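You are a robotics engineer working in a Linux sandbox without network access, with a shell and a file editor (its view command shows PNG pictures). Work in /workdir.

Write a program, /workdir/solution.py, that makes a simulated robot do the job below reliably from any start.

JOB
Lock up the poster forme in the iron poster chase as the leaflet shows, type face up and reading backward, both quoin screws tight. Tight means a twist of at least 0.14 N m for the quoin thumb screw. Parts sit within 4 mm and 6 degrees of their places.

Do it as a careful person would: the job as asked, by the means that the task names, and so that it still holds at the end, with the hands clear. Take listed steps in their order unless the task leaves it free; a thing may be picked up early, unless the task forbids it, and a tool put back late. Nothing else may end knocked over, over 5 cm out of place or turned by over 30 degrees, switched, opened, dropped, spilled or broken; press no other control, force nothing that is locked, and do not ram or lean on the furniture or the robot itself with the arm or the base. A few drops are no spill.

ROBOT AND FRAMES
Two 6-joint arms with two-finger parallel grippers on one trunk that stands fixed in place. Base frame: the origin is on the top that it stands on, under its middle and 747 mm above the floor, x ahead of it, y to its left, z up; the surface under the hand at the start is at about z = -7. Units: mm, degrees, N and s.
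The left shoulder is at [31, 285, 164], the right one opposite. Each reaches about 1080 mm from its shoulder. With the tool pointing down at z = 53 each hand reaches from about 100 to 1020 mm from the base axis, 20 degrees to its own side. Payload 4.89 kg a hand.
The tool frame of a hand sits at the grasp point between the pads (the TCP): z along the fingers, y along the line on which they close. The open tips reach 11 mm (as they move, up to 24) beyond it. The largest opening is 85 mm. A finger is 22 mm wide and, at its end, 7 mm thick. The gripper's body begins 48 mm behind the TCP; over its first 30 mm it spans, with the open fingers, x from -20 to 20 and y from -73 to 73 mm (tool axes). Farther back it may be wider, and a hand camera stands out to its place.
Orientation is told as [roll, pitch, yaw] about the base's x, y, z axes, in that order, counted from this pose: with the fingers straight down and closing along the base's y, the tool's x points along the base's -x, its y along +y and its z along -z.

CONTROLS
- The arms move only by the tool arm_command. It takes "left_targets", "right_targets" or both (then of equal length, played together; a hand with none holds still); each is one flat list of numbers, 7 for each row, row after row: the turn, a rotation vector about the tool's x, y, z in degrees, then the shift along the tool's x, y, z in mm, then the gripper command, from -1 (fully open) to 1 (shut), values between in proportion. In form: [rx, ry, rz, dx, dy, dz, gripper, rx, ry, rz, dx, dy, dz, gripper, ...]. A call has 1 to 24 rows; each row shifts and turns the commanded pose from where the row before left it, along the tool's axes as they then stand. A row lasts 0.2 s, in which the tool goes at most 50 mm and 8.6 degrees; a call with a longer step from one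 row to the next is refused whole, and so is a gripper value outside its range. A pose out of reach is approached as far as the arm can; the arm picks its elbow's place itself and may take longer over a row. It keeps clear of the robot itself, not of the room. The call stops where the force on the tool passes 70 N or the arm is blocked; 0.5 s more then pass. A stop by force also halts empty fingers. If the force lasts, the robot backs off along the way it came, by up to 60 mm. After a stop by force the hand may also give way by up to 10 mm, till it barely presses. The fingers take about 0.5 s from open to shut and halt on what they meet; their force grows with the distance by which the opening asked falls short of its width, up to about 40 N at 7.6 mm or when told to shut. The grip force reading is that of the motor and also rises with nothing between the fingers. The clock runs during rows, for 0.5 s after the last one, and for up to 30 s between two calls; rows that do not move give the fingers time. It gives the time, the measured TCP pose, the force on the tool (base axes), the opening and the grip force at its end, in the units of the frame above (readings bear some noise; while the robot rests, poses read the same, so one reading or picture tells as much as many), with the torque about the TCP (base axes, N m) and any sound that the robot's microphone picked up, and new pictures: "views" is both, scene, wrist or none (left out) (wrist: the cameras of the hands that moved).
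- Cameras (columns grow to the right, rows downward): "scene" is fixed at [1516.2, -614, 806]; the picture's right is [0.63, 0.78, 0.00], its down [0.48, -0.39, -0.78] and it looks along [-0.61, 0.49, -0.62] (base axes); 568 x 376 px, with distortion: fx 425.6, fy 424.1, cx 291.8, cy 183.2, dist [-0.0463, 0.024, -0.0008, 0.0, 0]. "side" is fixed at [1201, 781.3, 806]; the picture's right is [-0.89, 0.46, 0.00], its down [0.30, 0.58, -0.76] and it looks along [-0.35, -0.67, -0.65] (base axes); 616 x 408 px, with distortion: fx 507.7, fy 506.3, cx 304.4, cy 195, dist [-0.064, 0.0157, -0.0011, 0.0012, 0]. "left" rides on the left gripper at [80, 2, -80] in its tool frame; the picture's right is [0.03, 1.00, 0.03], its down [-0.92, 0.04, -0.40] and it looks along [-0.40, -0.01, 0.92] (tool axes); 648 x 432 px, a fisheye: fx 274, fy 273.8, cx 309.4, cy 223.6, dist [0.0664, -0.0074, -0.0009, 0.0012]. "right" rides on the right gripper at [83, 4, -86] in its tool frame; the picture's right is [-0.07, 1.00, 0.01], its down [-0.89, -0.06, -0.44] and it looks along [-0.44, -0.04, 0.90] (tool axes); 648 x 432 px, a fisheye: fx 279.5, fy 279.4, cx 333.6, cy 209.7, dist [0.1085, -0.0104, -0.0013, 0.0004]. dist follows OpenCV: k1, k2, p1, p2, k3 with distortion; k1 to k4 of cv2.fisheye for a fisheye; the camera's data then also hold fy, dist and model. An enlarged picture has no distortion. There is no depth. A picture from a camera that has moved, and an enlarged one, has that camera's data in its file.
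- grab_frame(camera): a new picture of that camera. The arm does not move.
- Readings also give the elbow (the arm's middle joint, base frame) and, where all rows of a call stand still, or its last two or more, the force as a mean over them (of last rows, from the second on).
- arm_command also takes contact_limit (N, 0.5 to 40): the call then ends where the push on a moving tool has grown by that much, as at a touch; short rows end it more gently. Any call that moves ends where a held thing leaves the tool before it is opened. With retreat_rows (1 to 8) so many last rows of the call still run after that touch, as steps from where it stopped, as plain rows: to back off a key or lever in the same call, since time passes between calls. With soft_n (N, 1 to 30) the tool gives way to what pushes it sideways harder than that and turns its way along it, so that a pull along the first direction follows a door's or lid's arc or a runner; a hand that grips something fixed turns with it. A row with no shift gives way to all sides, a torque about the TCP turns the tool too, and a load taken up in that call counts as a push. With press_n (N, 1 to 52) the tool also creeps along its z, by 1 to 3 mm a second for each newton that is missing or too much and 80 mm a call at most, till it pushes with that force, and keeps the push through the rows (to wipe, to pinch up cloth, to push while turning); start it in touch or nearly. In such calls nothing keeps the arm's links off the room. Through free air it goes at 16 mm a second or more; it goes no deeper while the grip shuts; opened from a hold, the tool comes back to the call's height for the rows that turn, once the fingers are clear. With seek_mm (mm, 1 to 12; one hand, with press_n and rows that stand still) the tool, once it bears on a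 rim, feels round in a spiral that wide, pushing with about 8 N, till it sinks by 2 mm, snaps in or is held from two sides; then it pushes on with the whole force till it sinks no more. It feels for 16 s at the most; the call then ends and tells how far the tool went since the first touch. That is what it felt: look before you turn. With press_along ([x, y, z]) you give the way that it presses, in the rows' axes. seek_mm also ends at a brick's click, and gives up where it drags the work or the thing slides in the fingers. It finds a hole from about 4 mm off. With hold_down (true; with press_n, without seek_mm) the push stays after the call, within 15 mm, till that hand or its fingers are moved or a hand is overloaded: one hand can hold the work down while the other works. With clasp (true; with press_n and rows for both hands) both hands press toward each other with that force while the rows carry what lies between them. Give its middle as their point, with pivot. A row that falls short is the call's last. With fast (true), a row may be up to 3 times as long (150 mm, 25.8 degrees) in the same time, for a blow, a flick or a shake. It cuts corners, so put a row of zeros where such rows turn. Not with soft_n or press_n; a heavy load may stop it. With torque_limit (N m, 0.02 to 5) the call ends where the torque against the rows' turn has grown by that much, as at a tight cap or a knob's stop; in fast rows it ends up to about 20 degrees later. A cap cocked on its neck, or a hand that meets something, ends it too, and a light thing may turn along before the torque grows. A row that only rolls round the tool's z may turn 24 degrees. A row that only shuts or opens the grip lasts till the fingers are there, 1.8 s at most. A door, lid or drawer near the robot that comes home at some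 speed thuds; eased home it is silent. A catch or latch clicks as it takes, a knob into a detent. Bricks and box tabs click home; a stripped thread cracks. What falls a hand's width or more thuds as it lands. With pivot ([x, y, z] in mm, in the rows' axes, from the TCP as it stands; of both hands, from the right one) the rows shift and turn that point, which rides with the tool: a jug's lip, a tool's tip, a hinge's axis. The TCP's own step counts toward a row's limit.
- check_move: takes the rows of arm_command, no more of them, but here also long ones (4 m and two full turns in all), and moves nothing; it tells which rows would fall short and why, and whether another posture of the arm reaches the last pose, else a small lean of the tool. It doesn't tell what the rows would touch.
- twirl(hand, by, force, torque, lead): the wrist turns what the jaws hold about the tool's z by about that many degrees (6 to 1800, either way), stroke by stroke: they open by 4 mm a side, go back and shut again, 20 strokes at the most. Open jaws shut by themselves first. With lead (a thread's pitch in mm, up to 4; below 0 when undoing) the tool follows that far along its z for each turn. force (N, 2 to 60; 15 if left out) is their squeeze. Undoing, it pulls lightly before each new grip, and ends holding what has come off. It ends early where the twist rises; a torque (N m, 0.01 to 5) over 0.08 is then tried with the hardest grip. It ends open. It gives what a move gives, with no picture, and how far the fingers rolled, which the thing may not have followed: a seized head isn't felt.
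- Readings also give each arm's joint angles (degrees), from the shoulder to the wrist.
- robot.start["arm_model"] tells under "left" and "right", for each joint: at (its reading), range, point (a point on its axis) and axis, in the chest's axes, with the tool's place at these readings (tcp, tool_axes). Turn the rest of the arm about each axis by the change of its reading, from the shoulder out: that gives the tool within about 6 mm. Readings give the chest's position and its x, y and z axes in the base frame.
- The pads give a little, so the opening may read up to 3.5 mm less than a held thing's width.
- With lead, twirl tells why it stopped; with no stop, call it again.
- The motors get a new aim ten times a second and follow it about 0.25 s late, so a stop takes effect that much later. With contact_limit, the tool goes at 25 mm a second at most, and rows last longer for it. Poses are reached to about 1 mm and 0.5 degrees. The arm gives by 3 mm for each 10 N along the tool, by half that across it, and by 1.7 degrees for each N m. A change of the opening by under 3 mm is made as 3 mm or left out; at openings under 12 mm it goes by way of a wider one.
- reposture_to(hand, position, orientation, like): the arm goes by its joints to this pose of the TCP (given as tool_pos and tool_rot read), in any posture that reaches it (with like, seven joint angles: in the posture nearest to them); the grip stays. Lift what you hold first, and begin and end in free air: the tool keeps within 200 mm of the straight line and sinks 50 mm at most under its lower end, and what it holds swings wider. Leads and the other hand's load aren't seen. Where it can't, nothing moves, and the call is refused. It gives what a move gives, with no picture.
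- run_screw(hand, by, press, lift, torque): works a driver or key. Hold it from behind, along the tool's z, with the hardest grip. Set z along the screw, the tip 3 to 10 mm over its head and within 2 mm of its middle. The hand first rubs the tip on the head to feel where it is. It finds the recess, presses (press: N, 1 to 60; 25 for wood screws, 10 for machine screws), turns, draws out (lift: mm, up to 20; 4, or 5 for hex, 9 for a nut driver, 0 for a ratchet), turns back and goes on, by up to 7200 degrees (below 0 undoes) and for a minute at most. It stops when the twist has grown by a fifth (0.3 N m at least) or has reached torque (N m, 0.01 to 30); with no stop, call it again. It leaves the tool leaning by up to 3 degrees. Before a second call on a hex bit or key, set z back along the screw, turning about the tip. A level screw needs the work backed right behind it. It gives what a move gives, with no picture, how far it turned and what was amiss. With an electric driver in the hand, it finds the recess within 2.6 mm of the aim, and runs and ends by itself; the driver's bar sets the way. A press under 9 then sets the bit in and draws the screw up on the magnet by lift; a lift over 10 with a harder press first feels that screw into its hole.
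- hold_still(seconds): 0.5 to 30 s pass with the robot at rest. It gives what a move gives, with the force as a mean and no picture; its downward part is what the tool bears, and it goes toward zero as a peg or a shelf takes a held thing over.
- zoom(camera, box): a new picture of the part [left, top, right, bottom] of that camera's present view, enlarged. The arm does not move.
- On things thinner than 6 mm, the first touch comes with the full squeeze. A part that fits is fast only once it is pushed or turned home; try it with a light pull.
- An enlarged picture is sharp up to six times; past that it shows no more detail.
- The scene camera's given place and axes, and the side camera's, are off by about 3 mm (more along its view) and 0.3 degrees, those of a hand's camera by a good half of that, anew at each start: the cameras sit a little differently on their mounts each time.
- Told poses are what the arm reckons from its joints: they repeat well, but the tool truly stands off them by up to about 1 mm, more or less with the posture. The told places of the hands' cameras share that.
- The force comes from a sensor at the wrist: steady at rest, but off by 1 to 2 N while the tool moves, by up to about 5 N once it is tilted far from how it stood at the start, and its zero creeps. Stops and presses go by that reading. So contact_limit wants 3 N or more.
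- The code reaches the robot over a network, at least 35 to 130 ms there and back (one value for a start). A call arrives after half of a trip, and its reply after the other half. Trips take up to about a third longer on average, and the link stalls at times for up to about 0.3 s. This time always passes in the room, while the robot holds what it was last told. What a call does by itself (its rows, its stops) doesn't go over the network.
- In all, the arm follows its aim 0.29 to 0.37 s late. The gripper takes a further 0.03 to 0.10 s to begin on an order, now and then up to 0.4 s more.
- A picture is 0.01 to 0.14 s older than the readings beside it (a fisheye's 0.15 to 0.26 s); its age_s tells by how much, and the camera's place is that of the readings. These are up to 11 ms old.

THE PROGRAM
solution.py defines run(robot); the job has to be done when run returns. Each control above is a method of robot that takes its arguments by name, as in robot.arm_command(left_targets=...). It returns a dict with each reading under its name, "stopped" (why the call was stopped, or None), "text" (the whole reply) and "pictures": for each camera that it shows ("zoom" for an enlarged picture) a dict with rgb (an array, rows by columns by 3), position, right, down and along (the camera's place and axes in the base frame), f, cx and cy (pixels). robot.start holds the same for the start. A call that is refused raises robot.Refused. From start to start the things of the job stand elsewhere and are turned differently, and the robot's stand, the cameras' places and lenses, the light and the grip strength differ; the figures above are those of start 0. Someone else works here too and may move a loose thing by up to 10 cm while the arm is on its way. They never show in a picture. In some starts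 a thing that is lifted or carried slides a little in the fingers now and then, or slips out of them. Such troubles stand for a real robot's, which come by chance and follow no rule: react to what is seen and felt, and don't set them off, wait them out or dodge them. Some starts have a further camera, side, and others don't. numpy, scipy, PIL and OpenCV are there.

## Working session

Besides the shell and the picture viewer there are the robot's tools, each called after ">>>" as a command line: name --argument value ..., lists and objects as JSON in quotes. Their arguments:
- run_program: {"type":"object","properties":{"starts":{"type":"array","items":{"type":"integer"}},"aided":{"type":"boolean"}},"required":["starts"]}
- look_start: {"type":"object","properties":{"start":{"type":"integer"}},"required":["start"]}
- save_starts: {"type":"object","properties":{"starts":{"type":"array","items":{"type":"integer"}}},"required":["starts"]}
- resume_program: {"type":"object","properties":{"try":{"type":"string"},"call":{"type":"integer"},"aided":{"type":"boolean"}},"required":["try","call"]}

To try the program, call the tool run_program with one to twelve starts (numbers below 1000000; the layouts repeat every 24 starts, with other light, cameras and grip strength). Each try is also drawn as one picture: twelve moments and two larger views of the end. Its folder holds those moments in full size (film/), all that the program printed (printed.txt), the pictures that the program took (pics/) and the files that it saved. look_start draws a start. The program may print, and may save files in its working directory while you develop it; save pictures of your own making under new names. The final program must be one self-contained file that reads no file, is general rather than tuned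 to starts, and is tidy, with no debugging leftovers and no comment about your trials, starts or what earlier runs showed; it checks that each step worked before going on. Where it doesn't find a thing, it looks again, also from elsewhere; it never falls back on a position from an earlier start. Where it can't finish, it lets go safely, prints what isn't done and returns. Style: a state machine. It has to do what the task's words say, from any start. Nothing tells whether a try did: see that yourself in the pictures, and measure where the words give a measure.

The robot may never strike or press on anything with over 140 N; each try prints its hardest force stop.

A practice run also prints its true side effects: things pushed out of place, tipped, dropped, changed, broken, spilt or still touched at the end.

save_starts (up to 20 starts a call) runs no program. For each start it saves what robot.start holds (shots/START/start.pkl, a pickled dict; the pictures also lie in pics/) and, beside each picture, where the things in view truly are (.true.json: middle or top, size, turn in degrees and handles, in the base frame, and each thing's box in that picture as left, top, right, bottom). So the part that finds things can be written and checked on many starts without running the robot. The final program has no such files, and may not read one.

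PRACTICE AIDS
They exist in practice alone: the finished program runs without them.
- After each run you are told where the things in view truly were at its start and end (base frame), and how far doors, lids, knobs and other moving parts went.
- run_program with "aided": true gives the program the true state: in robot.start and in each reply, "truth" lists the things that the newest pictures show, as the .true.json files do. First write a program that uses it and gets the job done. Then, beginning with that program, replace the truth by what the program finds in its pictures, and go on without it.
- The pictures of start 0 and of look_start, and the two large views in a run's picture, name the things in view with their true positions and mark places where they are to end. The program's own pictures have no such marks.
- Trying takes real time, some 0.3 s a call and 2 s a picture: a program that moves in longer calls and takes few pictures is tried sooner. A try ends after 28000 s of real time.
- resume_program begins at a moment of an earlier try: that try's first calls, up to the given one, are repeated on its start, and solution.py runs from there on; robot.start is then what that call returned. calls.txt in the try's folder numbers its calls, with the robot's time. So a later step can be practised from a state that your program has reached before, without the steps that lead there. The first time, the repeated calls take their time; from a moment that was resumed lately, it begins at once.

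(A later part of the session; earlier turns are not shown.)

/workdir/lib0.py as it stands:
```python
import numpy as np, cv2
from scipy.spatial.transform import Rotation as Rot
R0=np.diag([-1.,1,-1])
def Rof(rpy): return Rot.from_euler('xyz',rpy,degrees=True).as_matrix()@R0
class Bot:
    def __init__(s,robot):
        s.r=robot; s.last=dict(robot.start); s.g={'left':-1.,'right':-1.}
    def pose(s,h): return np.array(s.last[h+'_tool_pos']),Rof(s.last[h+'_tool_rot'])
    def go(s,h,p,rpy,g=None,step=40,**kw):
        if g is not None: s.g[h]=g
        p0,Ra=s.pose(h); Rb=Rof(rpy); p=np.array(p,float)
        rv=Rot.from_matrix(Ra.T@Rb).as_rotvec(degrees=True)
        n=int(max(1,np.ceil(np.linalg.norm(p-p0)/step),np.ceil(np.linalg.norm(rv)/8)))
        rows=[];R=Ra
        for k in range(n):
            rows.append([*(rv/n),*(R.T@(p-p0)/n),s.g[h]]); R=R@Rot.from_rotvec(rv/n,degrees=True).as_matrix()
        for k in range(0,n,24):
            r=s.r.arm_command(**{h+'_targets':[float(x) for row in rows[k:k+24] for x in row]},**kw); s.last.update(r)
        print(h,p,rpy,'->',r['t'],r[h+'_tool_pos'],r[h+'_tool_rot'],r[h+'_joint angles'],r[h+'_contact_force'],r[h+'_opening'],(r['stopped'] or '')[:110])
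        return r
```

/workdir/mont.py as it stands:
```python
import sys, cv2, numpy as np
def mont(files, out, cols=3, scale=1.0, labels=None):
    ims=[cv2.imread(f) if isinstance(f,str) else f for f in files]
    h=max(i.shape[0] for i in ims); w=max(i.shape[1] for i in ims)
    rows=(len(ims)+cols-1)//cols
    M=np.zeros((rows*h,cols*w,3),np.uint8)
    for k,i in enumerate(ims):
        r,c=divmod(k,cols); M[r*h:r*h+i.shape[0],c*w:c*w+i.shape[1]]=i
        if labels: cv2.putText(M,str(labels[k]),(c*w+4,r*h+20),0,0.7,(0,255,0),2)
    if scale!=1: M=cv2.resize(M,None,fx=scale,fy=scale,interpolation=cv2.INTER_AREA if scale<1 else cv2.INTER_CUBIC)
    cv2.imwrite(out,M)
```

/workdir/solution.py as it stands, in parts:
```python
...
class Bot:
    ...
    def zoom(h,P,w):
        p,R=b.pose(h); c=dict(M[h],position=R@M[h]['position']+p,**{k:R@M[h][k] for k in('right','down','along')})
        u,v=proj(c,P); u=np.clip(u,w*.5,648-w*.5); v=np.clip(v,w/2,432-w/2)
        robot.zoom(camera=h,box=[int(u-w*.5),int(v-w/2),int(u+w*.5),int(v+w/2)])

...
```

```bash
cd /workdir; head -3 runs/012_start5/printed.txt
```

```text
(-90.6, 46, 1, [853.1, 26.0, 74.8], [1.2, 0.6, -90.7], [-0.4, 0.3, -0.6], 0.0)
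(-90.6, 46, -1, [706.8, 26.2, 46.0], [0.1, 0.0, -90.3], [0.9, -0.4, -0.5], 0.0)
(-90.6, 36, 1, [852.7, 25.0, 46.9], [0.7, 0.6, -90.8], [-0.5, -0.2, -0.3], 0.0)
```

```bash
cd /workdir; cat lib0.py > solution.py; cat >> solution.py <<'E'
def run(robot):
    import io,contextlib
    with contextlib.redirect_stdout(io.StringIO()): out=run2(robot)
    print('\n'.join(out))
def run2(robot):
    b=Bot(robot); out=[]
    h='right'; p0=b.pose(h)[0]; b.go(h,[p0[0],p0[1],340],[0,0,0]); b.go(h,[740,p0[1],320],[0,0,0]); b.go(h,[740,p0[1],100],[0,0,0])
    d=np.array([0.01,1,0])
    for yaw,zs in ((-0.6,(47,45,43,41,39,37,35)),(-90.6,(46,36))):
        b.go(h,[745,25,70],[0,0,yaw],g=1)
        for z in zs:
            c=np.array([745,26.5,z]); res=[]
            for sg in (1,-1):
                b.go(h,c,[0,0,yaw]); b.go(h,c+sg*68*d,[0,0,yaw]); r=b.go(h,c+sg*84*d,[0,0,yaw],step=0.7,contact_limit=3)
                p,R=b.pose(h); v=R.T@(sg*d*0.8)
                r2=robot.arm_command(right_targets=[0,0,0,*v,1]+[0,0,0,0,0,0,1]*3)
                res.append((r['right_tool_pos'][1],r['right_contact_force'][1],r2['right_tool_pos'][1:],r2['right_contact_force'][1:],r2['right_tool_rot'][:2]))
            out.append(str((yaw,z,round(res[0][0]-res[1][0],1),res)))
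    b.go(h,[745,25,70],[0,0,0]); b.go(h,[782,25,46],[0,0,0]); r=b.go(h,[850,25,46],[0,0,0]); out.append(r['text'][330:])
    b.go(h,[782,25,46],[0,0,0]); b.go(h,[782,25,100],[0,0,0]); r=b.go(h,[900,-400,150],[0,0,-43])
    c=robot.start['pictures']['scene']; q=np.array([900,-400,200])-c['position']; u=c['cx']+c['f']*(q@c['right'])/(q@c['along']); v=c['cy']+c['f']*(q@c['down'])/(q@c['along'])
    for yaw,g in ((-43,1),(-43,-1),(47,0)):
        b.go(h,[900,-400,150],[0,0,yaw],g=g); robot.zoom(camera='scene',box=[int(u-100),int(v-70),int(u+100),int(v+65)])
    return out
E
```

```text
(no output)
```

>>> run_program --starts '[5]' --aided true

```text
start 5: the program ran to its end; ended at 179 s after 92 calls; force stops 0; side effects: none; picture: runs/013_start5/film.png
truly, at the start (base frame, mm): poster letter p middle [810.0, -160.0, 10.0], turned -97.0 degrees; poster letter r middle [704.0, -161.0, 10.0], turned 113.0 degrees; poster letter i middle [666.0, -444.0, 10.0], turned -52.0 degrees; poster letter n middle [961.0, -356.0, 10.0], turned 173.0 degrees; poster letter t middle [860.0, -223.0, 10.0], turned -159.0 degrees; poster letter s middle [927.0, -132.0, 10.0], turned -97.0 degrees; poster letter a middle [1054.0, -65.0, 10.0], turned 14.0 degrees; poster letter l middle [891.0, -469.0, 10.0], turned 83.0 degrees; poster letter e middle [977.0, 10.0, 10.0], turned -116.0 degrees; beech furniture stick middle [900.0, 278.0, 6.0], turned 88.0 degrees; beech furniture stick middle [798.0, 190.0, 6.0], turned 3.0 degrees; brass rule middle [729.0, 295.0, 10.0], turned 93.0 degrees; red side stick middle [694.0, 284.0, 6.0], turned 89.0 degrees; steel quoin middle [992.0, 215.0, 10.0], turned -160.0 degrees; steel quoin middle [804.0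, -375.0, 10.0], turned 30.0 degrees; quoin thumb screw middle [896.0, 529.0, 11.0], turned -56.0 degrees
truly, at the end (base frame, mm): poster letter p middle [810.0, -160.0, 10.0], turned -97.0 degrees; poster letter r middle [704.0, -161.0, 10.0], turned 113.0 degrees; poster letter i middle [666.0, -444.0, 10.0], turned -52.0 degrees; poster letter n middle [961.0, -356.0, 10.0], turned 173.0 degrees; poster letter t middle [860.0, -223.0, 10.0], turned -159.0 degrees; poster letter s middle [927.0, -132.0, 10.0], turned -97.0 degrees; poster letter a middle [1054.0, -65.0, 10.0], turned 14.0 degrees; poster letter l middle [891.0, -469.0, 10.0], turned 83.0 degrees; poster letter e middle [977.0, 10.0, 10.0], turned -116.0 degrees; beech furniture stick middle [900.0, 278.0, 6.0], turned 88.0 degrees; beech furniture stick middle [798.0, 190.0, 6.0], turned 3.0 degrees; brass rule middle [729.0, 295.0, 10.0], turned 93.0 degrees; red side stick middle [694.0, 284.0, 6.0], turned 89.0 degrees; steel quoin middle [992.0, 215.0, 10.0], turned -160.0 degrees; steel quoin middle [804.0, -375.0, 10.0], turned 30.0 degrees; quoin thumb screw middle [896.0, 529.0, 11.0], turned -56.0 degrees
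(-0.6, 47, 160.2, [(106.8, -1.2, [106.9, 46.5], [-3.5, -0.6], [-0.3, -0.3]), (-53.4, 1.2, [-53.4, 46.4], [2.6, -0.2], [0.1, 0.2])])
(-0.6, 45, 160.1, [(107.0, -1.6, [107.0, 45.3], [-3.8, 0.0], [-0.1, 0.0]), (-53.1, 1.1, [-53.2, 44.9], [3.1, 0.0], [0.0, 0.2])])
(-0.6, 43, 155.6, [(106.8, -3.8, [106.8, 43.5], [-6.1, 1.0], [-0.1, -0.2]), (-48.8, 0.5, [-49.7, 43.0], [-0.5, 0.2], [-0.2, 0.1])])
(-0.6, 41, 149.3, [(101.3, -2.2, [101.3, 40.6], [-3.4, 0.4], [-0.3, 0.1]), (-48.0, 0.8, [-48.1, 41.2], [2.6, 0.3], [-0.1, 0.1])])
(-0.6, 39, 147.8, [(101.0, -1.2, [101.1, 40.2], [-3.3, -0.2], [0.0, -0.4]), (-46.8, 0.9, [-46.8, 38.3], [2.7, 0.3], [0.2, 0.2])])
(-0.6, 37, 147.2, [(100.3, -4.1, [100.3, 37.2], [-3.8, -0.2], [0.1, 0.0]), (-46.9, 0.7, [-47.0, 37.1], [2.6, 0.3], [-0.2, 0.2])])
(-0.6, 35, 147.1, [(100.4, -2.3, [100.5, 35.5], [-4.0, -0.3], [-0.1, 0.0]), (-46.7, 0.9, [-46.7, 35.1], [2.5, 0.4], [0.1, 0.0])])
(-90.6, 46, 150.5, [(102.1, -2.0, [102.1, 46.2], [-3.7, -0.4], [0.2, -0.2]), (-48.4, 0.9, [-48.4, 46.1], [2.5, -0.7], [0.0, 0.0])])
(-90.6, 36, 150.3, [(102.0, -1.5, [102.0, 35.4], [-3.2, -0.3], [-0.1, -0.2]), (-48.3, 0.5, [-48.3, 36.1], [2.1, 0.7], [-0.1, -0.1])])
t: [0.1, -0.4, 0.1]
right_contact_force: [0.0, 0.1, 0.4]
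right_moment: [-0.02, -0.01, -0.01]
right_opening: 0.0
right_finger_force: 33.9
right_joint angles: [20.9, 72.1, 0.0, 17.8, 90.3, 90.0, 20.8]
right_elbow: [434.9, -268.9, 294.1]
right joints allow a turn about the tool's z of: [150.0, -190.0]
the right forearm leant on something, up to 55 N
chest position: [-0.1, 0.0, 163.9]
chest axes: [[1.0, -0.0001, 0.001], [0.0001, 1.0, -0.0004], [-0.001, 0.0004, 1.0]]
hardest press of base, trunk or arm so far: 55 N
```

```bash
cd /workdir; head -3 runs/013_start5/printed.txt; python3 - <<'E'
from dev import *
F=sorted(glob.glob('runs/012_start5/pics/*zoom.png'))
mont([cv2.resize(cv2.imread(f),(568,568))[:400] for f in (F[0],F[1],F[9])]+sorted(glob.glob('runs/013_start5/pics/*zoom.png')),'v/a.png',3,1)
E
```

```text
(-0.6, 47, 160.2, [(106.8, -1.2, [106.9, 46.5], [-3.5, -0.6], [-0.3, -0.3]), (-53.4, 1.2, [-53.4, 46.4], [2.6, -0.2], [0.1, 0.2])])
(-0.6, 45, 160.1, [(107.0, -1.6, [107.0, 45.3], [-3.8, 0.0], [-0.1, 0.0]), (-53.1, 1.1, [-53.2, 44.9], [3.1, 0.0], [0.0, 0.2])])
(-0.6, 43, 155.6, [(106.8, -3.8, [106.8, 43.5], [-6.1, 1.0], [-0.1, -0.2]), (-48.8, 0.5, [-49.7, 43.0], [-0.5, 0.2], [-0.2, 0.1])])
```

View /workdir/v/a.png

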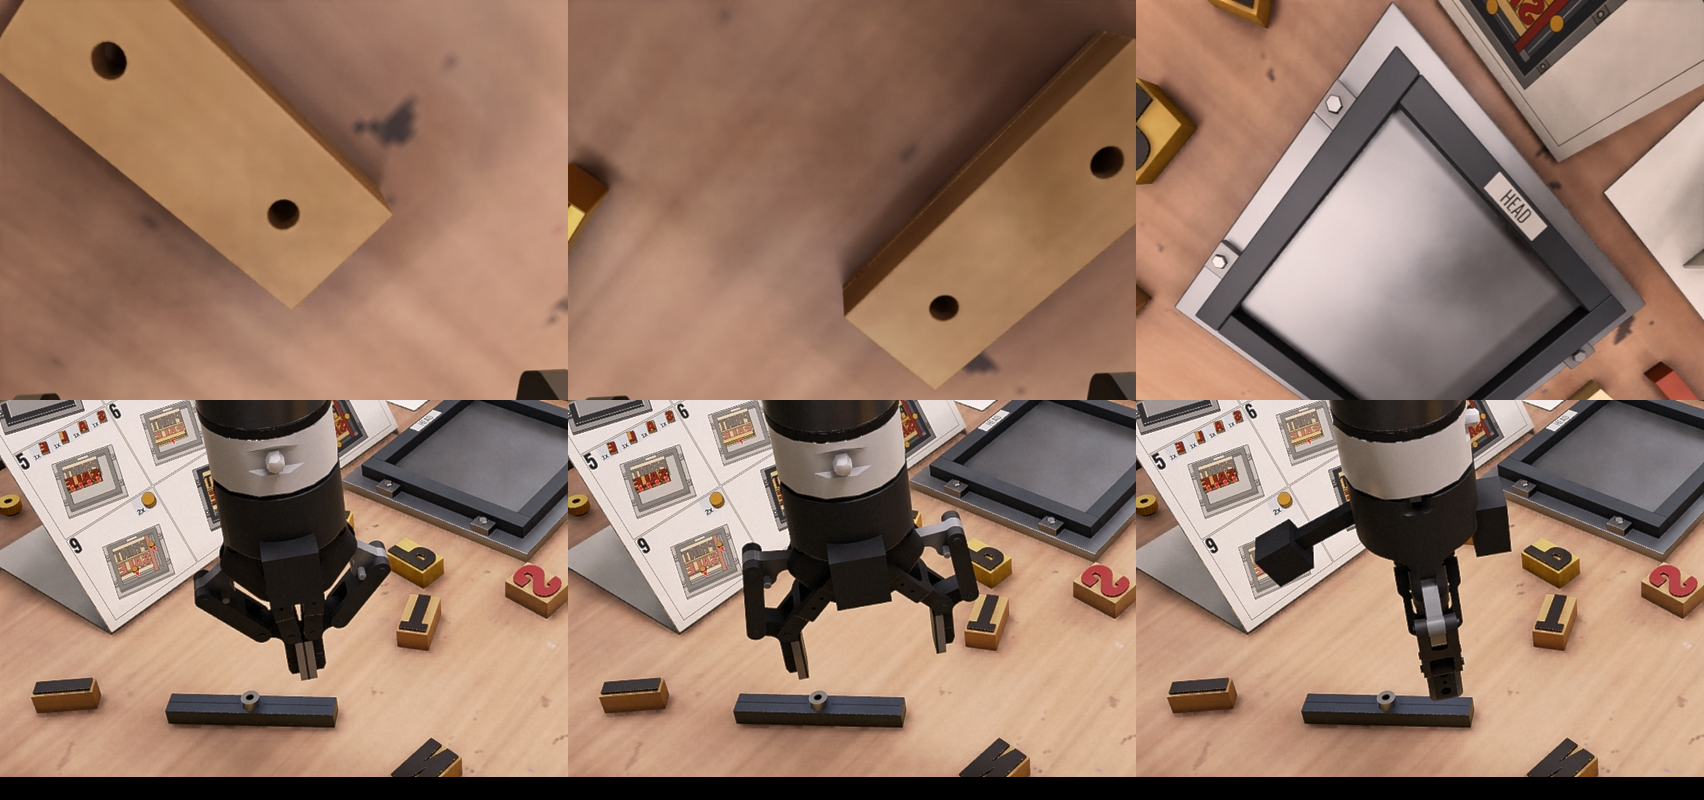

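```bash
cd /workdir && ls && cat build.py && cat src/10_geometry.py && cat src/30_views.py
```

```text
build.py
dev.py
glyph.pkl
kin0.py
lib0.py
model_fit.py
mont.py
pics
plot_layouts.py
runs
shots
solution.py
src
start0
v
import glob,sys
def source(extra=None,upto='99'):
    s=''.join(open(f).read() for f in sorted(glob.glob('/workdir/src/*.py')) if f.split('/')[-1][:2]<=upto)
    return s+('\n'+open(extra).read() if extra else '')
if __name__=='__main__': open('/workdir/solution.py','w').write(source(*sys.argv[1:]))
import itertools
from dataclasses import dataclass, field

import cv2
import numpy as np
from scipy.spatial.transform import Rotation

# ----------------------------------------------------------------------------
# Frames and boxes. A pose is a 4 x 4 matrix; units are mm and degrees.
# ----------------------------------------------------------------------------
X, Y, Z = np.eye(3)
inverse = np.linalg.inv


def norm(vectors):
    return np.linalg.norm(vectors, axis=-1)


def unit(vectors):
    return vectors / (norm(vectors)[..., None] + 1e-12)


def wrap(angle, period=360.0):
    return (angle + period / 2) % period - period / 2


def shift(vector):
    pose = np.eye(4)
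    pose[:3, 3] = vector
    return pose


def turn(vector):
    pose = np.eye(4)
    pose[:3, :3] = cv2.Rodrigues(np.radians(np.asarray(vector, float)))[0]
    return pose


def flat(x, y, z, yaw=0.0):
    return shift([x, y, z]) @ turn(Z * yaw)


def carry(pose, points):
    return np.asarray(points, float) @ pose[:3, :3].T + pose[:3, 3]


def heading(vector):
    return np.degrees(np.arctan2(vector[..., 1], vector[..., 0]))


def toward(yaw):
    return turn(Z * yaw)[:3, 0]


def turn_between(first, second):
    """The rotation vector from one pose to another, in the first one's axes."""
    return Rotation.from_matrix(first[:3, :3].T @ second[:3, :3]).as_rotvec(degrees=True)


def lattice(*axes):
    return np.stack(np.meshgrid(*axes, indexing="ij"), -1)


@dataclass
class Box:
    pose: np.ndarray
    half: np.ndarray

    @staticmethod
    def between(low, high):
        low, high = np.array(low, float), np.array(high, float)
        return Box(shift((low + high) / 2), np.abs(high - low) / 2)

    @staticmethod
    def standing(length, width, bottom, top):
        return Box.between([-length / 2, -width / 2, bottom], [length / 2, width / 2, top])

    def at(self, pose):
        return Box(pose @ self.pose, self.half)

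    def grown(self, margin):
        return Box(self.pose, self.half + margin)

    def distance(self, points):
        """Signed distance of points from the box."""
        over = np.abs((points - self.pose[:3, 3]) @ self.pose[:3, :3]) - self.half
        return norm(np.maximum(over, 0)) + np.minimum(over.max(-1), 0)

    def hides(self, eye, points):
        """Which points are out of sight of the eye behind the box."""
        local = inverse(self.pose)
        start = carry(local, points)
        ray = carry(local, eye) - start + 1e-9
        one, other = (-self.half + 0.05 - start) / ray, (self.half - 0.05 - start) / ray
        enter, leave = np.minimum(one, other).max(-1), np.maximum(one, other).min(-1)
        return (enter < leave) & (leave > 0) & (enter < 1)

    def points(self, spacing):
        axes = [np.linspace(-h, h, int(np.ceil(2 * h / spacing)) + 1) for h in self.half]
        return carry(self.pose, lattice(*axes).reshape(-1, 3))

    def edges(self):
        corners = self.points(3 * self.half.max())
        return [(corners[i], corners[i | bit]) for bit in (1, 2, 4) for i in range(8) if not i & bit]


# ----------------------------------------------------------------------------
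# Pictures, and fitting the edges of a shape to them
# ----------------------------------------------------------------------------
class View:
    """A picture with its camera; `screens` are boxes that stand in the way."""

    def __init__(self, picture, correction=np.eye(4), screens=()):
        self.picture = picture
        self.rgb = picture["rgb"].astype(np.float32)
        self.size = np.array(self.rgb.shape[1::-1])
        self.told = np.eye(4)
        self.told[:3] = np.column_stack([picture[key] for key in ("right", "down", "along", "position")])
        self.pose = self.told @ correction
        self.screens = list(screens)

    @property
    def eye(self):
        return self.pose[:3, 3]

    def project(self, points):
        lens = self.picture
        x, y, z = np.moveaxis((points - self.eye) @ self.pose[:3, :3], -1, 0)
        if lens.get("model") == "fisheye":
            radius = np.hypot(x, y) + 1e-9
            angle = np.arctan2(radius, z)
            stretch = angle * np.polyval([*lens["dist"][3::-1], 1], angle ** 2) / radius
            x, y = x * stretch, y * stretch
        else:
            x, y = x / np.maximum(z, 1e-3), y / np.maximum(z, 1e-3)
            if "dist" in lens:
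                k1, k2, p1, p2 = lens["dist"][:4]
                square = np.minimum(x * x + y * y, 2)
                stretch = 1 + k1 * square + k2 * square ** 2
                x, y = (x * stretch + 2 * p1 * x * y + p2 * (square + 2 * x * x),
                        y * stretch + 2 * p2 * x * y + p1 * (square + 2 * y * y))
        return np.stack([lens["cx"] + lens["f"] * x, lens["cy"] + lens.get("fy", lens["f"]) * y], -1)

    def frames(self, points, border=3):
        pixels = self.project(points)
        return ((pixels > border) & (pixels < self.size - 1 - border)).all(-1)

    def sees(self, points, screens=()):
        seen = self.frames(points)
        for box in (*self.screens, *screens):
            seen &= ~box.hides(self.eye, points)
        return seen

    def colours(self, pixels):
        grid = np.clip(pixels, -1e4, 1e4).astype(np.float32).reshape(len(pixels), -1, 2)
        found = cv2.remap(self.rgb, grid, None, cv2.INTER_LINEAR, borderMode=cv2.BORDER_REPLICATE)
        return found.reshape(*pixels.shape[:-1], 3)


def edge_profiles(view, pixels, normals, reach):
    """How much of a sharp edge there is at each half pixel along each normal, from 0 to 1."""
    steps = np.arange(-2 * reach - 2, 2 * reach + 3) / 2
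    lines = pixels[:, None] + normals[:, None] * steps[:, None]
    along = normals[:, None, ::-1] * [1, -1]
    colour = np.log(sum(view.colours(lines + k * along) for k in (-1, 0, 1)) / 3 + 40)
    change = colour[:, 4:] - colour[:, :-4]
    strength = norm(change - 0.8 * cv2.blur(change, (21, 1)))
    peak = cv2.dilate(strength, np.ones((1, 5), np.uint8)) + 1e-6
    return (strength / peak) ** 2 * peak ** 2 / (peak ** 2 + 0.08 ** 2) * (strength < 1.3 * norm(change))


def align(views, trace, tangents, spans, spreads=()):
    """Find the numbers for which the points `trace(numbers)` lie on the edges of the views.

    The first numbers are searched within their `spans`; further ones are only
    refined, held back by their `spreads`. Returns them and each point's support.
    """
    scales = np.array([*spans, *spreads], float)
    numbers = np.zeros(len(scales))

    def pixels_at(values):
        return [view.project(points) for view, points in zip(views, trace(values))]

    pixels = pixels_at(numbers)
    normals = [unit(view.project(points + 0.1 * along) - here)[:, ::-1] * [1, -1]
               for view, points, along, here in zip(views, trace(numbers), tangents, pixels)]
    slopes = np.column_stack([
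        ((np.vstack(pixels_at(step)) - np.vstack(pixels)) * np.vstack(normals)).sum(1) / step.sum()
        for step in np.diag(scales / 100)])
    travel = np.abs(slopes[:, :len(spans)]) * spans
    reach = int(min(travel.sum(1).max(), 90)) + 8
    profiles = np.vstack([edge_profiles(view, here, normal, reach)
                          for view, here, normal in zip(views, pixels, normals) if len(here)])
    offsets = np.arange(-2 * reach, 2 * reach + 1) / 2

    def read(table, moved):
        columns = np.clip(np.rint(2 * (moved + reach)), 0, 4 * reach).astype(np.int32)
        return table.ravel()[columns + np.arange(len(table), dtype=np.int32) * table.shape[1]]

    coarse = 2.0
    if len(spans):
        counts = np.clip(np.ceil(travel.max(0) / 1.5), 1, 10).astype(int)
        coarse = max(1.0, 0.5 * (travel.max(0) / counts).max())
        trials = lattice(*[np.linspace(-s, s, 2 * n + 1) for s, n in zip(spans, counts)])
        trials = trials.reshape(-1, len(spans)).astype(np.float32)
        widened = cv2.dilate(profiles, np.ones((1, 2 * int(1.5 * coarse) + 1), np.uint8))
        widened = cv2.GaussianBlur(widened, (0, 1), coarse)
        some = slice(None, None, max(1, len(profiles) // 150))
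        moved = trials @ slopes[some, :len(spans)].T.astype(np.float32)
        numbers[:len(spans)] = trials[read(widened[some], moved).sum(1).argmax()]
    for blur in np.geomspace(coarse, 0.7, 14):
        pull = profiles * np.exp(-0.5 * ((offsets - (slopes @ numbers)[:, None]) / blur) ** 2)
        mass = pull.sum(1) + 1e-9
        weighted = slopes.T * (mass / (mass + 1))
        numbers = np.linalg.solve(weighted @ slopes + np.diag(1 / scales ** 2), weighted @ (pull @ offsets / mass))
    return numbers, read(cv2.dilate(profiles, np.ones((1, 3), np.uint8)), slopes @ numbers)
```

```bash
cd /workdir && cat dev.py && cat kin0.py && cat mont.py && cat lib0.py && cat model_fit.py
```

```text
import json,glob,pickle,numpy as np,cv2
from mont import mont
def load(png):
    c=json.load(open(png[:-4]+'.json'))
    for k in ('position','right','down','along','dist'):
        if k in c: c[k]=np.array(c[k],float)
    c['rgb']=cv2.imread(png)[...,::-1].copy(); return c
def proj(c,P):
    d=np.asarray(P,float)-c['position']; x,y,z=d@c['right'],d@c['down'],d@c['along']
    fy=c.get('fy',c['f']); k=c.get('dist')
    if c.get('model')=='fisheye':
        r=np.hypot(x,y)+1e-9; th=np.arctan2(r,z); td=th*(1+k[0]*th**2+k[1]*th**4+k[2]*th**6+k[3]*th**8); a,b=td*x/r,td*y/r
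    else:
        a,b=x/z,y/z
        if k is not None:
            r2=a*a+b*b; m=1+k[0]*r2+k[1]*r2*r2
            a,b=a*m+2*k[2]*a*b+k[3]*(r2+2*a*a), b*m+k[2]*(r2+2*b*b)+2*k[3]*a*b
    return np.stack([c['cx']+c['f']*a,c['cy']+fy*b],-1)
def ortho(c,x0,y0,z,half,res,yaw=0):
    g=np.arange(-half,half,res); A,B=np.meshgrid(g,g,indexing='ij'); t=np.radians(yaw)
    X=x0+A*np.cos(t)-B*np.sin(t); Y=y0+A*np.sin(t)+B*np.cos(t)
    uv=proj(c,np.stack([X,Y,0*X+z],-1)).astype('f4')
    return cv2.remap(c['rgb'][...,::-1].copy(),uv[...,0],uv[...,1],cv2.INTER_CUBIC)
def ray(c,uv):
    uv=np.asarray(uv,float).reshape(-1,1,2)
    K=np.array([[c['f'],0,c['cx']],[0,c.get('fy',c['f']),c['cy']],[0,0,1.]])
    if c.get('model')=='fisheye': n=cv2.fisheye.undistortPoints(uv,K,c['dist'][:4])
    else: n=cv2.undistortPoints(uv,K,c.get('dist'))
    n=n.reshape(-1,2); d=n[:,:1]*c['right']+n[:,1:]*c['down']+c['along']
    return d/np.linalg.norm(d,axis=1,keepdims=True)
def onz(c,uv,z):
    d=ray(c,uv); return c['position']+d*((z-c['position'][2])/d[:,2:])
def tri(*obs):
    A=np.zeros((3,3));b=np.zeros(3)
    for c,uv in obs:
        d=ray(c,uv)[0];M=np.eye(3)-np.outer(d,d);A+=M;b+=M@c['position']
    return np.linalg.solve(A,b)
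np.set_printoptions(precision=1,suppress=True,linewidth=200)
LAY={i:i for i in range(24)}; LAY[15]=63; LAY[19]=43
def truth(start):
    T={}
    for f in sorted(glob.glob(f'/workdir/shots/{LAY[start%24]}/pics/*.true.json')):
        for t in json.load(open(f))['things']: T[(t['name'],tuple(t['centre']))]=t
    return list(T.values())
import numpy as np
# mirrored so that the arm is the right one: offset to +lateral
def ik(side,p,z,flip=1):
    """p (N,3) tcp, z (N,3) tool axis -> shoulder, elbow, w1, w2, w3, ok"""
    m=np.array([1,-side,1.]); p=p*m; z=z*m   # side=+1 left, -1 right
    base=np.array([60,-420,164.])
    w3=p-242*z; d=w3-base; rho=np.hypot(d[:,0],d[:,1])
    ok=rho>134.5
    q1=np.arctan2(d[:,1],d[:,0])-np.arcsin(np.clip(134/rho,-1,1))
    er=np.stack([np.cos(q1),np.sin(q1),0*q1],1); el=np.stack([-np.sin(q1),np.cos(q1),0*q1],1)
    a=np.cross(z,el)*flip; a/=np.linalg.norm(a,axis=1,keepdims=True)
    w2=w3-100*a; w1=w2-127*el
    r=((w1-base)*er).sum(1); h=w1[:,2]-164; D=np.hypot(r,h)
    c=(D*D-425**2-392**2)/(2*425*392); ok&=c<np.cos(np.radians(8)); q4=np.arccos(np.clip(c,-1,1))
    q2=np.arctan2(r,h)-np.arctan2(392*np.sin(q4),425+392*np.cos(q4))
    e=base+7*el+425*(np.sin(q2)[:,None]*er+np.cos(q2)[:,None]*[0,0,1])
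    return [x*m for x in (base+138*el,e+131*el,e,w1,w2,w3)],ok
def rect_d(P,o,u,v):
    d=P-o; lu,lv=np.linalg.norm(u),np.linalg.norm(v); u=u/lu; v=v/lv
    a=np.clip(d@u,0,lu); b=np.clip(d@v,0,lv)
    return np.linalg.norm(d-a[...,None]*u-b[...,None]*v,axis=-1)
CARDS=[(np.array([635,-366,0.]),np.array([8,398,0.]),np.array([-141,3,250.])),(np.array([460,67,0.]),np.array([0,400,0.]),np.array([141,0,250.]))]
def clear(side,p,z,flip=1,cards=CARDS):
    (s,e0,e,w1,w2,w3),ok=ik(side,p,z,flip); best=np.full(len(p),1e3)
    for a,b,r,n in ((s,e0,50,12),(e0,e,58,5),(e,w1,35,30),(w1,w2,42,5),(w2,w3,42,4),(w3,p-50*z,42,6)):
        P=a[:,None]+(b-a)[:,None]*np.linspace(0,1,n)[:,None]
        for c in cards: best=np.minimum(best,rect_d(P,*c).min(1)-r)
    return np.where(ok,best,-99)
import sys, cv2, numpy as np
def mont(files, out, cols=3, scale=1.0, labels=None):
    ims=[cv2.imread(f) if isinstance(f,str) else f for f in files]
    h=max(i.shape[0] for i in ims); w=max(i.shape[1] for i in ims)
    rows=(len(ims)+cols-1)//cols
    M=np.zeros((rows*h,cols*w,3),np.uint8)
    for k,i in enumerate(ims):
        r,c=divmod(k,cols); M[r*h:r*h+i.shape[0],c*w:c*w+i.shape[1]]=i
        if labels: cv2.putText(M,str(labels[k]),(c*w+4,r*h+20),0,0.7,(0,255,0),2)
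    if scale!=1: M=cv2.resize(M,None,fx=scale,fy=scale,interpolation=cv2.INTER_AREA if scale<1 else cv2.INTER_CUBIC)
    cv2.imwrite(out,M)
import numpy as np, cv2
from scipy.spatial.transform import Rotation as Rot
R0=np.diag([-1.,1,-1])
def Rof(rpy): return Rot.from_euler('xyz',rpy,degrees=True).as_matrix()@R0
class Bot:
    def __init__(s,robot):
        s.r=robot; s.last=dict(robot.start); s.g={'left':-1.,'right':-1.}
    def pose(s,h): return np.array(s.last[h+'_tool_pos']),Rof(s.last[h+'_tool_rot'])
    def go(s,h,p,rpy,g=None,step=40,**kw):
        if g is not None: s.g[h]=g
        p0,Ra=s.pose(h); Rb=Rof(rpy); p=np.array(p,float)
        rv=Rot.from_matrix(Ra.T@Rb).as_rotvec(degrees=True)
        n=int(max(1,np.ceil(np.linalg.norm(p-p0)/step),np.ceil(np.linalg.norm(rv)/8)))
        rows=[];R=Ra
        for k in range(n):
            rows.append([*(rv/n),*(R.T@(p-p0)/n),s.g[h]]); R=R@Rot.from_rotvec(rv/n,degrees=True).as_matrix()
        for k in range(0,n,24):
            r=s.r.arm_command(**{h+'_targets':[float(x) for row in rows[k:k+24] for x in row]},**kw); s.last.update(r)
        print(h,p,rpy,'->',r['t'],r[h+'_tool_pos'],r[h+'_tool_rot'],r[h+'_joint angles'],r[h+'_contact_force'],r[h+'_opening'],(r['stopped'] or '')[:110])
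        return r
from dev import *
import build; exec(build.source(upto='30'))
np.set_printoptions(precision=2)
SC=dict(zip(range(24),[1.035,1.046,1.026,0.985,1.053,0.961,0.968,0.946,0.961,0.922,1.063,0.972,1.026,0.998,0.993,0.979,0.956,1.058,0.937,0.979,0.972,0.922,0.946,1.015]))
def ring(r,z,n=24):
    a=np.linspace(0,2*np.pi,n+1); P=np.c_[r*np.cos(a),r*np.sin(a),0*a+z]; return list(zip(P[:-1],P[1:]))
def fitdims(views,T,make,dims,s,free,cam=np.zeros(3),camfree=2.):
    dims=np.array(dims,float); cam=cam.copy(); free=list(free)
    E,B=make(dims); cnt=[max(1,int(norm(b-a)/1.5)) for a,b in E]
    def pts(d):
        E,B=make(d); return np.vstack([a+(b-a)*((np.arange(n)+.5)/n)[:,None] for (a,b),n in zip(E,cnt)]),np.vstack([np.tile(unit(b-a),(n,1)) for (a,b),n in zip(E,cnt)]),B
    S=np.diag([s,s,s,1]); Ts=[]
    P,Tn,B=pts(dims)
    def vis(v,T):
        m=v.frames(carry(T@S,P))
        for b in B: m&=~b.hides(carry(inverse(T@S),v.eye),P)
        return m
    A=[];b=[];yw=[]
    for v in views:
        m=vis(v,T); n,sup=align([v],lambda q:[carry(shift([q[0],q[1],0])@T@turn(Z*q[2])@S,P[m])],[Tn[m]@T[:3,:3].T],[4,4,1]); A.append(np.c_[np.eye(2),-v.pose[:2,:2]]); b.append(n[:2]); yw.append(n[2])
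    q=np.linalg.lstsq(np.vstack(A),np.hstack(b),rcond=None)[0]
    Ts=[shift([*x,0])@T@turn(Z*y) for x,y in zip(b,yw)]
    for it in range(3):
        P,Tn,B=pts(dims); M=[vis(v,t) for v,t in zip(views,Ts)]; K=len(views)
        def unpack(q):
            d=dims.copy(); d[free]+=q[3*K+1:]
            return [shift([*q[3*k:3*k+2],q[3*K]])@Ts[k]@turn(Z*q[3*k+2]) for k in range(K)],d
        def trace(q):
            t,d=unpack(q); p=pts(d)[0]; return [carry(x@S,p[m]) for x,m in zip(t,M)]
        q,sup=align(views,trace,[Tn[m]@t[:3,:3].T for m,t in zip(M,Ts)],[],[1]*(3*K+1+len(free)))
        Ts,dims=unpack(q)
    return Ts,dims,sup.mean()
def groups(r):
    L=json.load(open(r+'/log.json')); F=sorted(glob.glob(r+'/pics/*zoom.png'))
    for k in range(0,len(L),4): yield L[k],[View(load(f)) for f in F[k:k+4]]
W=dict(t=29,n=33,i=16.5,r=31,p=30,e=33.5,l=32,a=39,s=35.5)
if __name__=='__main__':
  G={}
  for r,s in (('runs/011_start63',SC[15]),('runs/011_start1',SC[1])):
    for t,V in groups(r):
        n=t['name']; T=flat(*t['centre'][:2],t['foot_top_z'][0],t['yaw'])
        def boxes(*B): return [e for b in B for e in b.edges()],B
        if 'letter' in n:
            Ts,d,sup=fitdims(V,T,lambda d:boxes(Box.standing(d[0],d[1],0,d[2])),[W[n[-1]],50,20.4],s,[0,2]); G.setdefault(n[-1],[]).append((V,Ts,s))
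        elif 'quoin' ==n[-5:]:
            def mk(d):
                E,B=boxes(Box.standing(d[0],d[1],0,d[2])); return E+ring(d[3],d[5])+ring(d[4],d[5],12),B
            Ts,d,sup=fitdims(V,T,mk,[140,20,16,7.5,3.4,24],s,[1,2,3,4,5])
        elif 'rule' in n: Ts,d,sup=fitdims(V,T,lambda d:boxes(Box.standing(d[0],d[1],0,d[2]),Box.standing(d[0],d[3],d[2],d[4])),[141,12,20,4,23.4],s,[1,2,3,4])
        elif 'stick' in n: Ts,d,sup=fitdims(V,T,lambda d:boxes(Box.standing(d[0],d[1],0,d[2])),[141,17,16],s,[1,2])
        else: Ts,d,sup=fitdims(V,T,lambda d:(ring(d[0],27)+ring(d[0],d[1]),[Box.standing(17,17,d[1],27).at(turn(Z*a)) for a in (0,30,60)]),[12.3,13],s,[0,1])
        print(n,d,round(sup,2),Ts[0][2,3]-T[2,3],np.mean([x[:2,3] for x in Ts],0)-T[:2,3])
  pickle.dump({k:[([v.picture for v in V],Ts,s) for V,Ts,s in g] for k,g in G.items()},open('glyph.pkl','wb'))
```

View /workdir/start0/pics/000_scene.png

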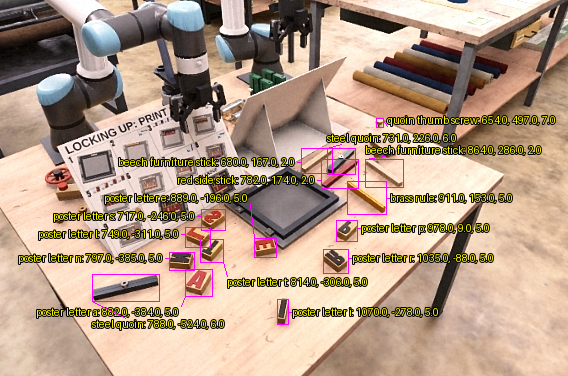

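```bash
cd /workdir && cat plot_layouts.py; ls v/ | head -80; ls runs; ls runs/012_start5/pics | head -50; cat runs/012_start5/log.json | head -c 1500
```

```text
import json,glob,pickle,numpy as np,cv2
from mont import mont
def proj(c,P):
    d=P-c['position']; x,y,z=d@c['right'],d@c['down'],d@c['along']
    k=c['dist']; a,b=x/z,y/z; r2=a*a+b*b; m=1+k[0]*r2+k[1]*r2*r2
    return c['cx']+c['f']*(a*m+2*k[2]*a*b+k[3]*(r2+2*a*a)), c['cy']+c['fy']*(b*m+k[2]*(r2+2*b*b)+2*k[3]*a*b)
ims=[];L=[]
import sys
for i in map(int,sys.argv[1:]):
    T={}
    for f in glob.glob(f'/workdir/shots/{i}/pics/*.true.json'):
        for t in json.load(open(f))['things']:
            T[(t['name'],tuple(t['centre']))]=t
    if not T: continue
    d=pickle.load(open(f'shots/{i}/start.pkl','rb')); c=d['pictures']['scene']
    S=5
    X,Y=np.meshgrid(np.arange(-100,1300,S),np.arange(-800,800,S),indexing='ij')
    u,v=proj(c,np.stack([X,Y,0*X-5],-1).astype(float))
    im=cv2.remap(c['rgb'][...,::-1].copy(),u.astype('f4'),v.astype('f4'),1)
    for t in T.values():
        cv2.circle(im,(int((t['centre'][1]+800)/S),int((t['centre'][0]+100)/S)),2,(255,0,255),-1)
    for y in (420,-420): cv2.circle(im,(int((y+800)/S),int(160/S)),int(900/S),(255,0,0),1); cv2.circle(im,(int((y+800)/S),int(160/S)),3,(255,0,0),-1)
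    ims.append(im);L.append(i)
    print(i,[int(min(np.hypot(t['centre'][0]-60,t['centre'][1]-y) for y in (420,-420))) for t in T.values()])
mont(ims,'v/a.png',6,1,L)
a.png
b.png
003_start5
004_start5
005_start5
006_start5
007_start5
009_start5
010_start5
011_start1
011_start63
012_start5
013_start5
000_left.json
000_left.png
000_right.json
000_right.png
000_scene.json
000_scene.png
000_side.json
000_side.png
006_zoom.json
006_zoom.png
009_zoom.json
009_zoom.png
011_zoom.json
011_zoom.png
014_zoom.json
014_zoom.png
025_zoom.json
025_zoom.png
027_zoom.json
027_zoom.png
030_zoom.json
030_zoom.png
032_zoom.json
032_zoom.png
034_zoom.json
034_zoom.png
037_zoom.json
037_zoom.png
039_zoom.json
039_zoom.png
042_zoom.json
042_zoom.png
[{"name": "block"}, {"name": "block"}, {"name": "block"}, {"name": "block"}, {"name": "poster letter s", "centre": [927.0, -132.0, 10.0], "size": [34.0, 48.0, 22.0], "yaw": -97.0, "tilt": 0, "foot_top_z": [-2.0, 21.0]}, {"name": "poster letter s", "centre": [927.0, -132.0, 10.0], "size": [34.0, 48.0, 22.0], "yaw": -97.0, "tilt": 0, "foot_top_z": [-2.0, 21.0]}, {"name": "poster letter s", "centre": [927.0, -132.0, 10.0], "size": [34.0, 48.0, 22.0], "yaw": -97.0, "tilt": 0, "foot_top_z": [-2.0, 21.0]}, {"name": "poster letter s", "centre": [927.0, -132.0, 10.0], "size": [34.0, 48.0, 22.0], "yaw": -97.0, "tilt": 0, "foot_top_z": [-2.0, 21.0]}, {"name": "chase"}, {"name": "chase"}, {"name": "chase"}, {"name": "chase"}]
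```

```bash
cd /workdir && python plot_layouts.py 0 1 2 3 4 5 6 7 8 9 10 11 12 13 14 63 16 17 18 43 20 21 22 23 && python -c "
from mont import mont; import glob
mont(sorted(glob.glob('runs/012_start5/pics/*zoom.png')),'v/b.png',4,0.6)"
```

```text
0 [1005, 1029, 1019, 737, 762, 679, 822, 697, 858, 815, 669, 891, 762, 698, 735, 598]
1 [706, 611, 524, 866, 812, 554, 714, 849, 782, 741, 777, 672, 643, 987, 596, 859]
2 [859, 724, 620, 658, 856, 943, 739, 603, 667, 810, 775, 885, 707, 1003, 745, 896]
3 [845, 648, 772, 899, 741, 620, 950, 722, 924, 869, 942, 822, 763, 1052, 744, 781]
4 [587, 858, 938, 947, 742, 678, 901, 1008, 650, 805, 721, 813, 674, 936, 764, 756]
5 [793, 694, 606, 903, 823, 913, 1055, 832, 1004, 851, 773, 680, 648, 954, 745, 843]
6 [604, 1001, 667, 868, 839, 625, 752, 693, 927, 766, 692, 934, 624, 940, 760, 895]
7 [908, 844, 905, 737, 696, 682, 800, 916, 841, 920, 668, 838, 804, 1065, 701, 870]
8 [903, 674, 762, 982, 960, 978, 753, 817, 653, 728, 766, 818, 666, 955, 912, 707]
9 [339, 145, 258, 450, 223, 279, 344, 328, 420, 915, 597, 765, 838, 821, 144, 751]
10 [688, 588, 608, 690, 745, 634, 695, 929, 582, 785, 737, 1012, 657, 925, 829, 939]
11 [651, 789, 1017, 691, 766, 939, 885, 951, 675, 861, 968, 796, 698, 918, 818, 761]
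12 [683, 934, 764, 845, 945, 702, 631, 742, 1001, 766, 731, 980, 668, 922, 646, 632]
13 [808, 695, 628, 822, 892, 776, 925, 873, 979, 642, 671, 872, 1017, 839, 713, 750]
14 [631, 702, 777, 692, 791, 963, 640, 781, 966, 958, 641, 757, 689, 957, 624, 615]
63 [815, 612, 644, 666, 824, 605, 923, 861, 785, 968, 706, 795, 605, 792, 738, 561]
16 [777, 616, 980, 641, 775, 761, 846, 887, 613, 941, 751, 643, 657, 938, 689, 828]
17 [874, 917, 957, 799, 744, 614, 688, 610, 725, 910, 1048, 712, 654, 826, 689, 902]
18 [859, 751, 881, 839, 667, 689, 761, 936, 621, 726, 904, 777, 676, 775, 789, 969]
43 [795, 914, 992, 625, 639, 646, 711, 734, 586, 963, 978, 719, 816, 824, 882, 678]
20 [822, 1014, 607, 827, 747, 649, 1005, 745, 753, 806, 966, 942, 748, 836, 802, 883]
21 [1064, 736, 991, 679, 852, 970, 799, 900, 685, 701, 975, 754, 638, 826, 792, 787]
22 [998, 656, 698, 843, 911, 965, 753, 901, 960, 831, 684, 974, 720, 730, 748, 830]
23 [942, 759, 838, 837, 648, 817, 647, 705, 859, 990, 755, 676, 657, 848, 627, 914]
```

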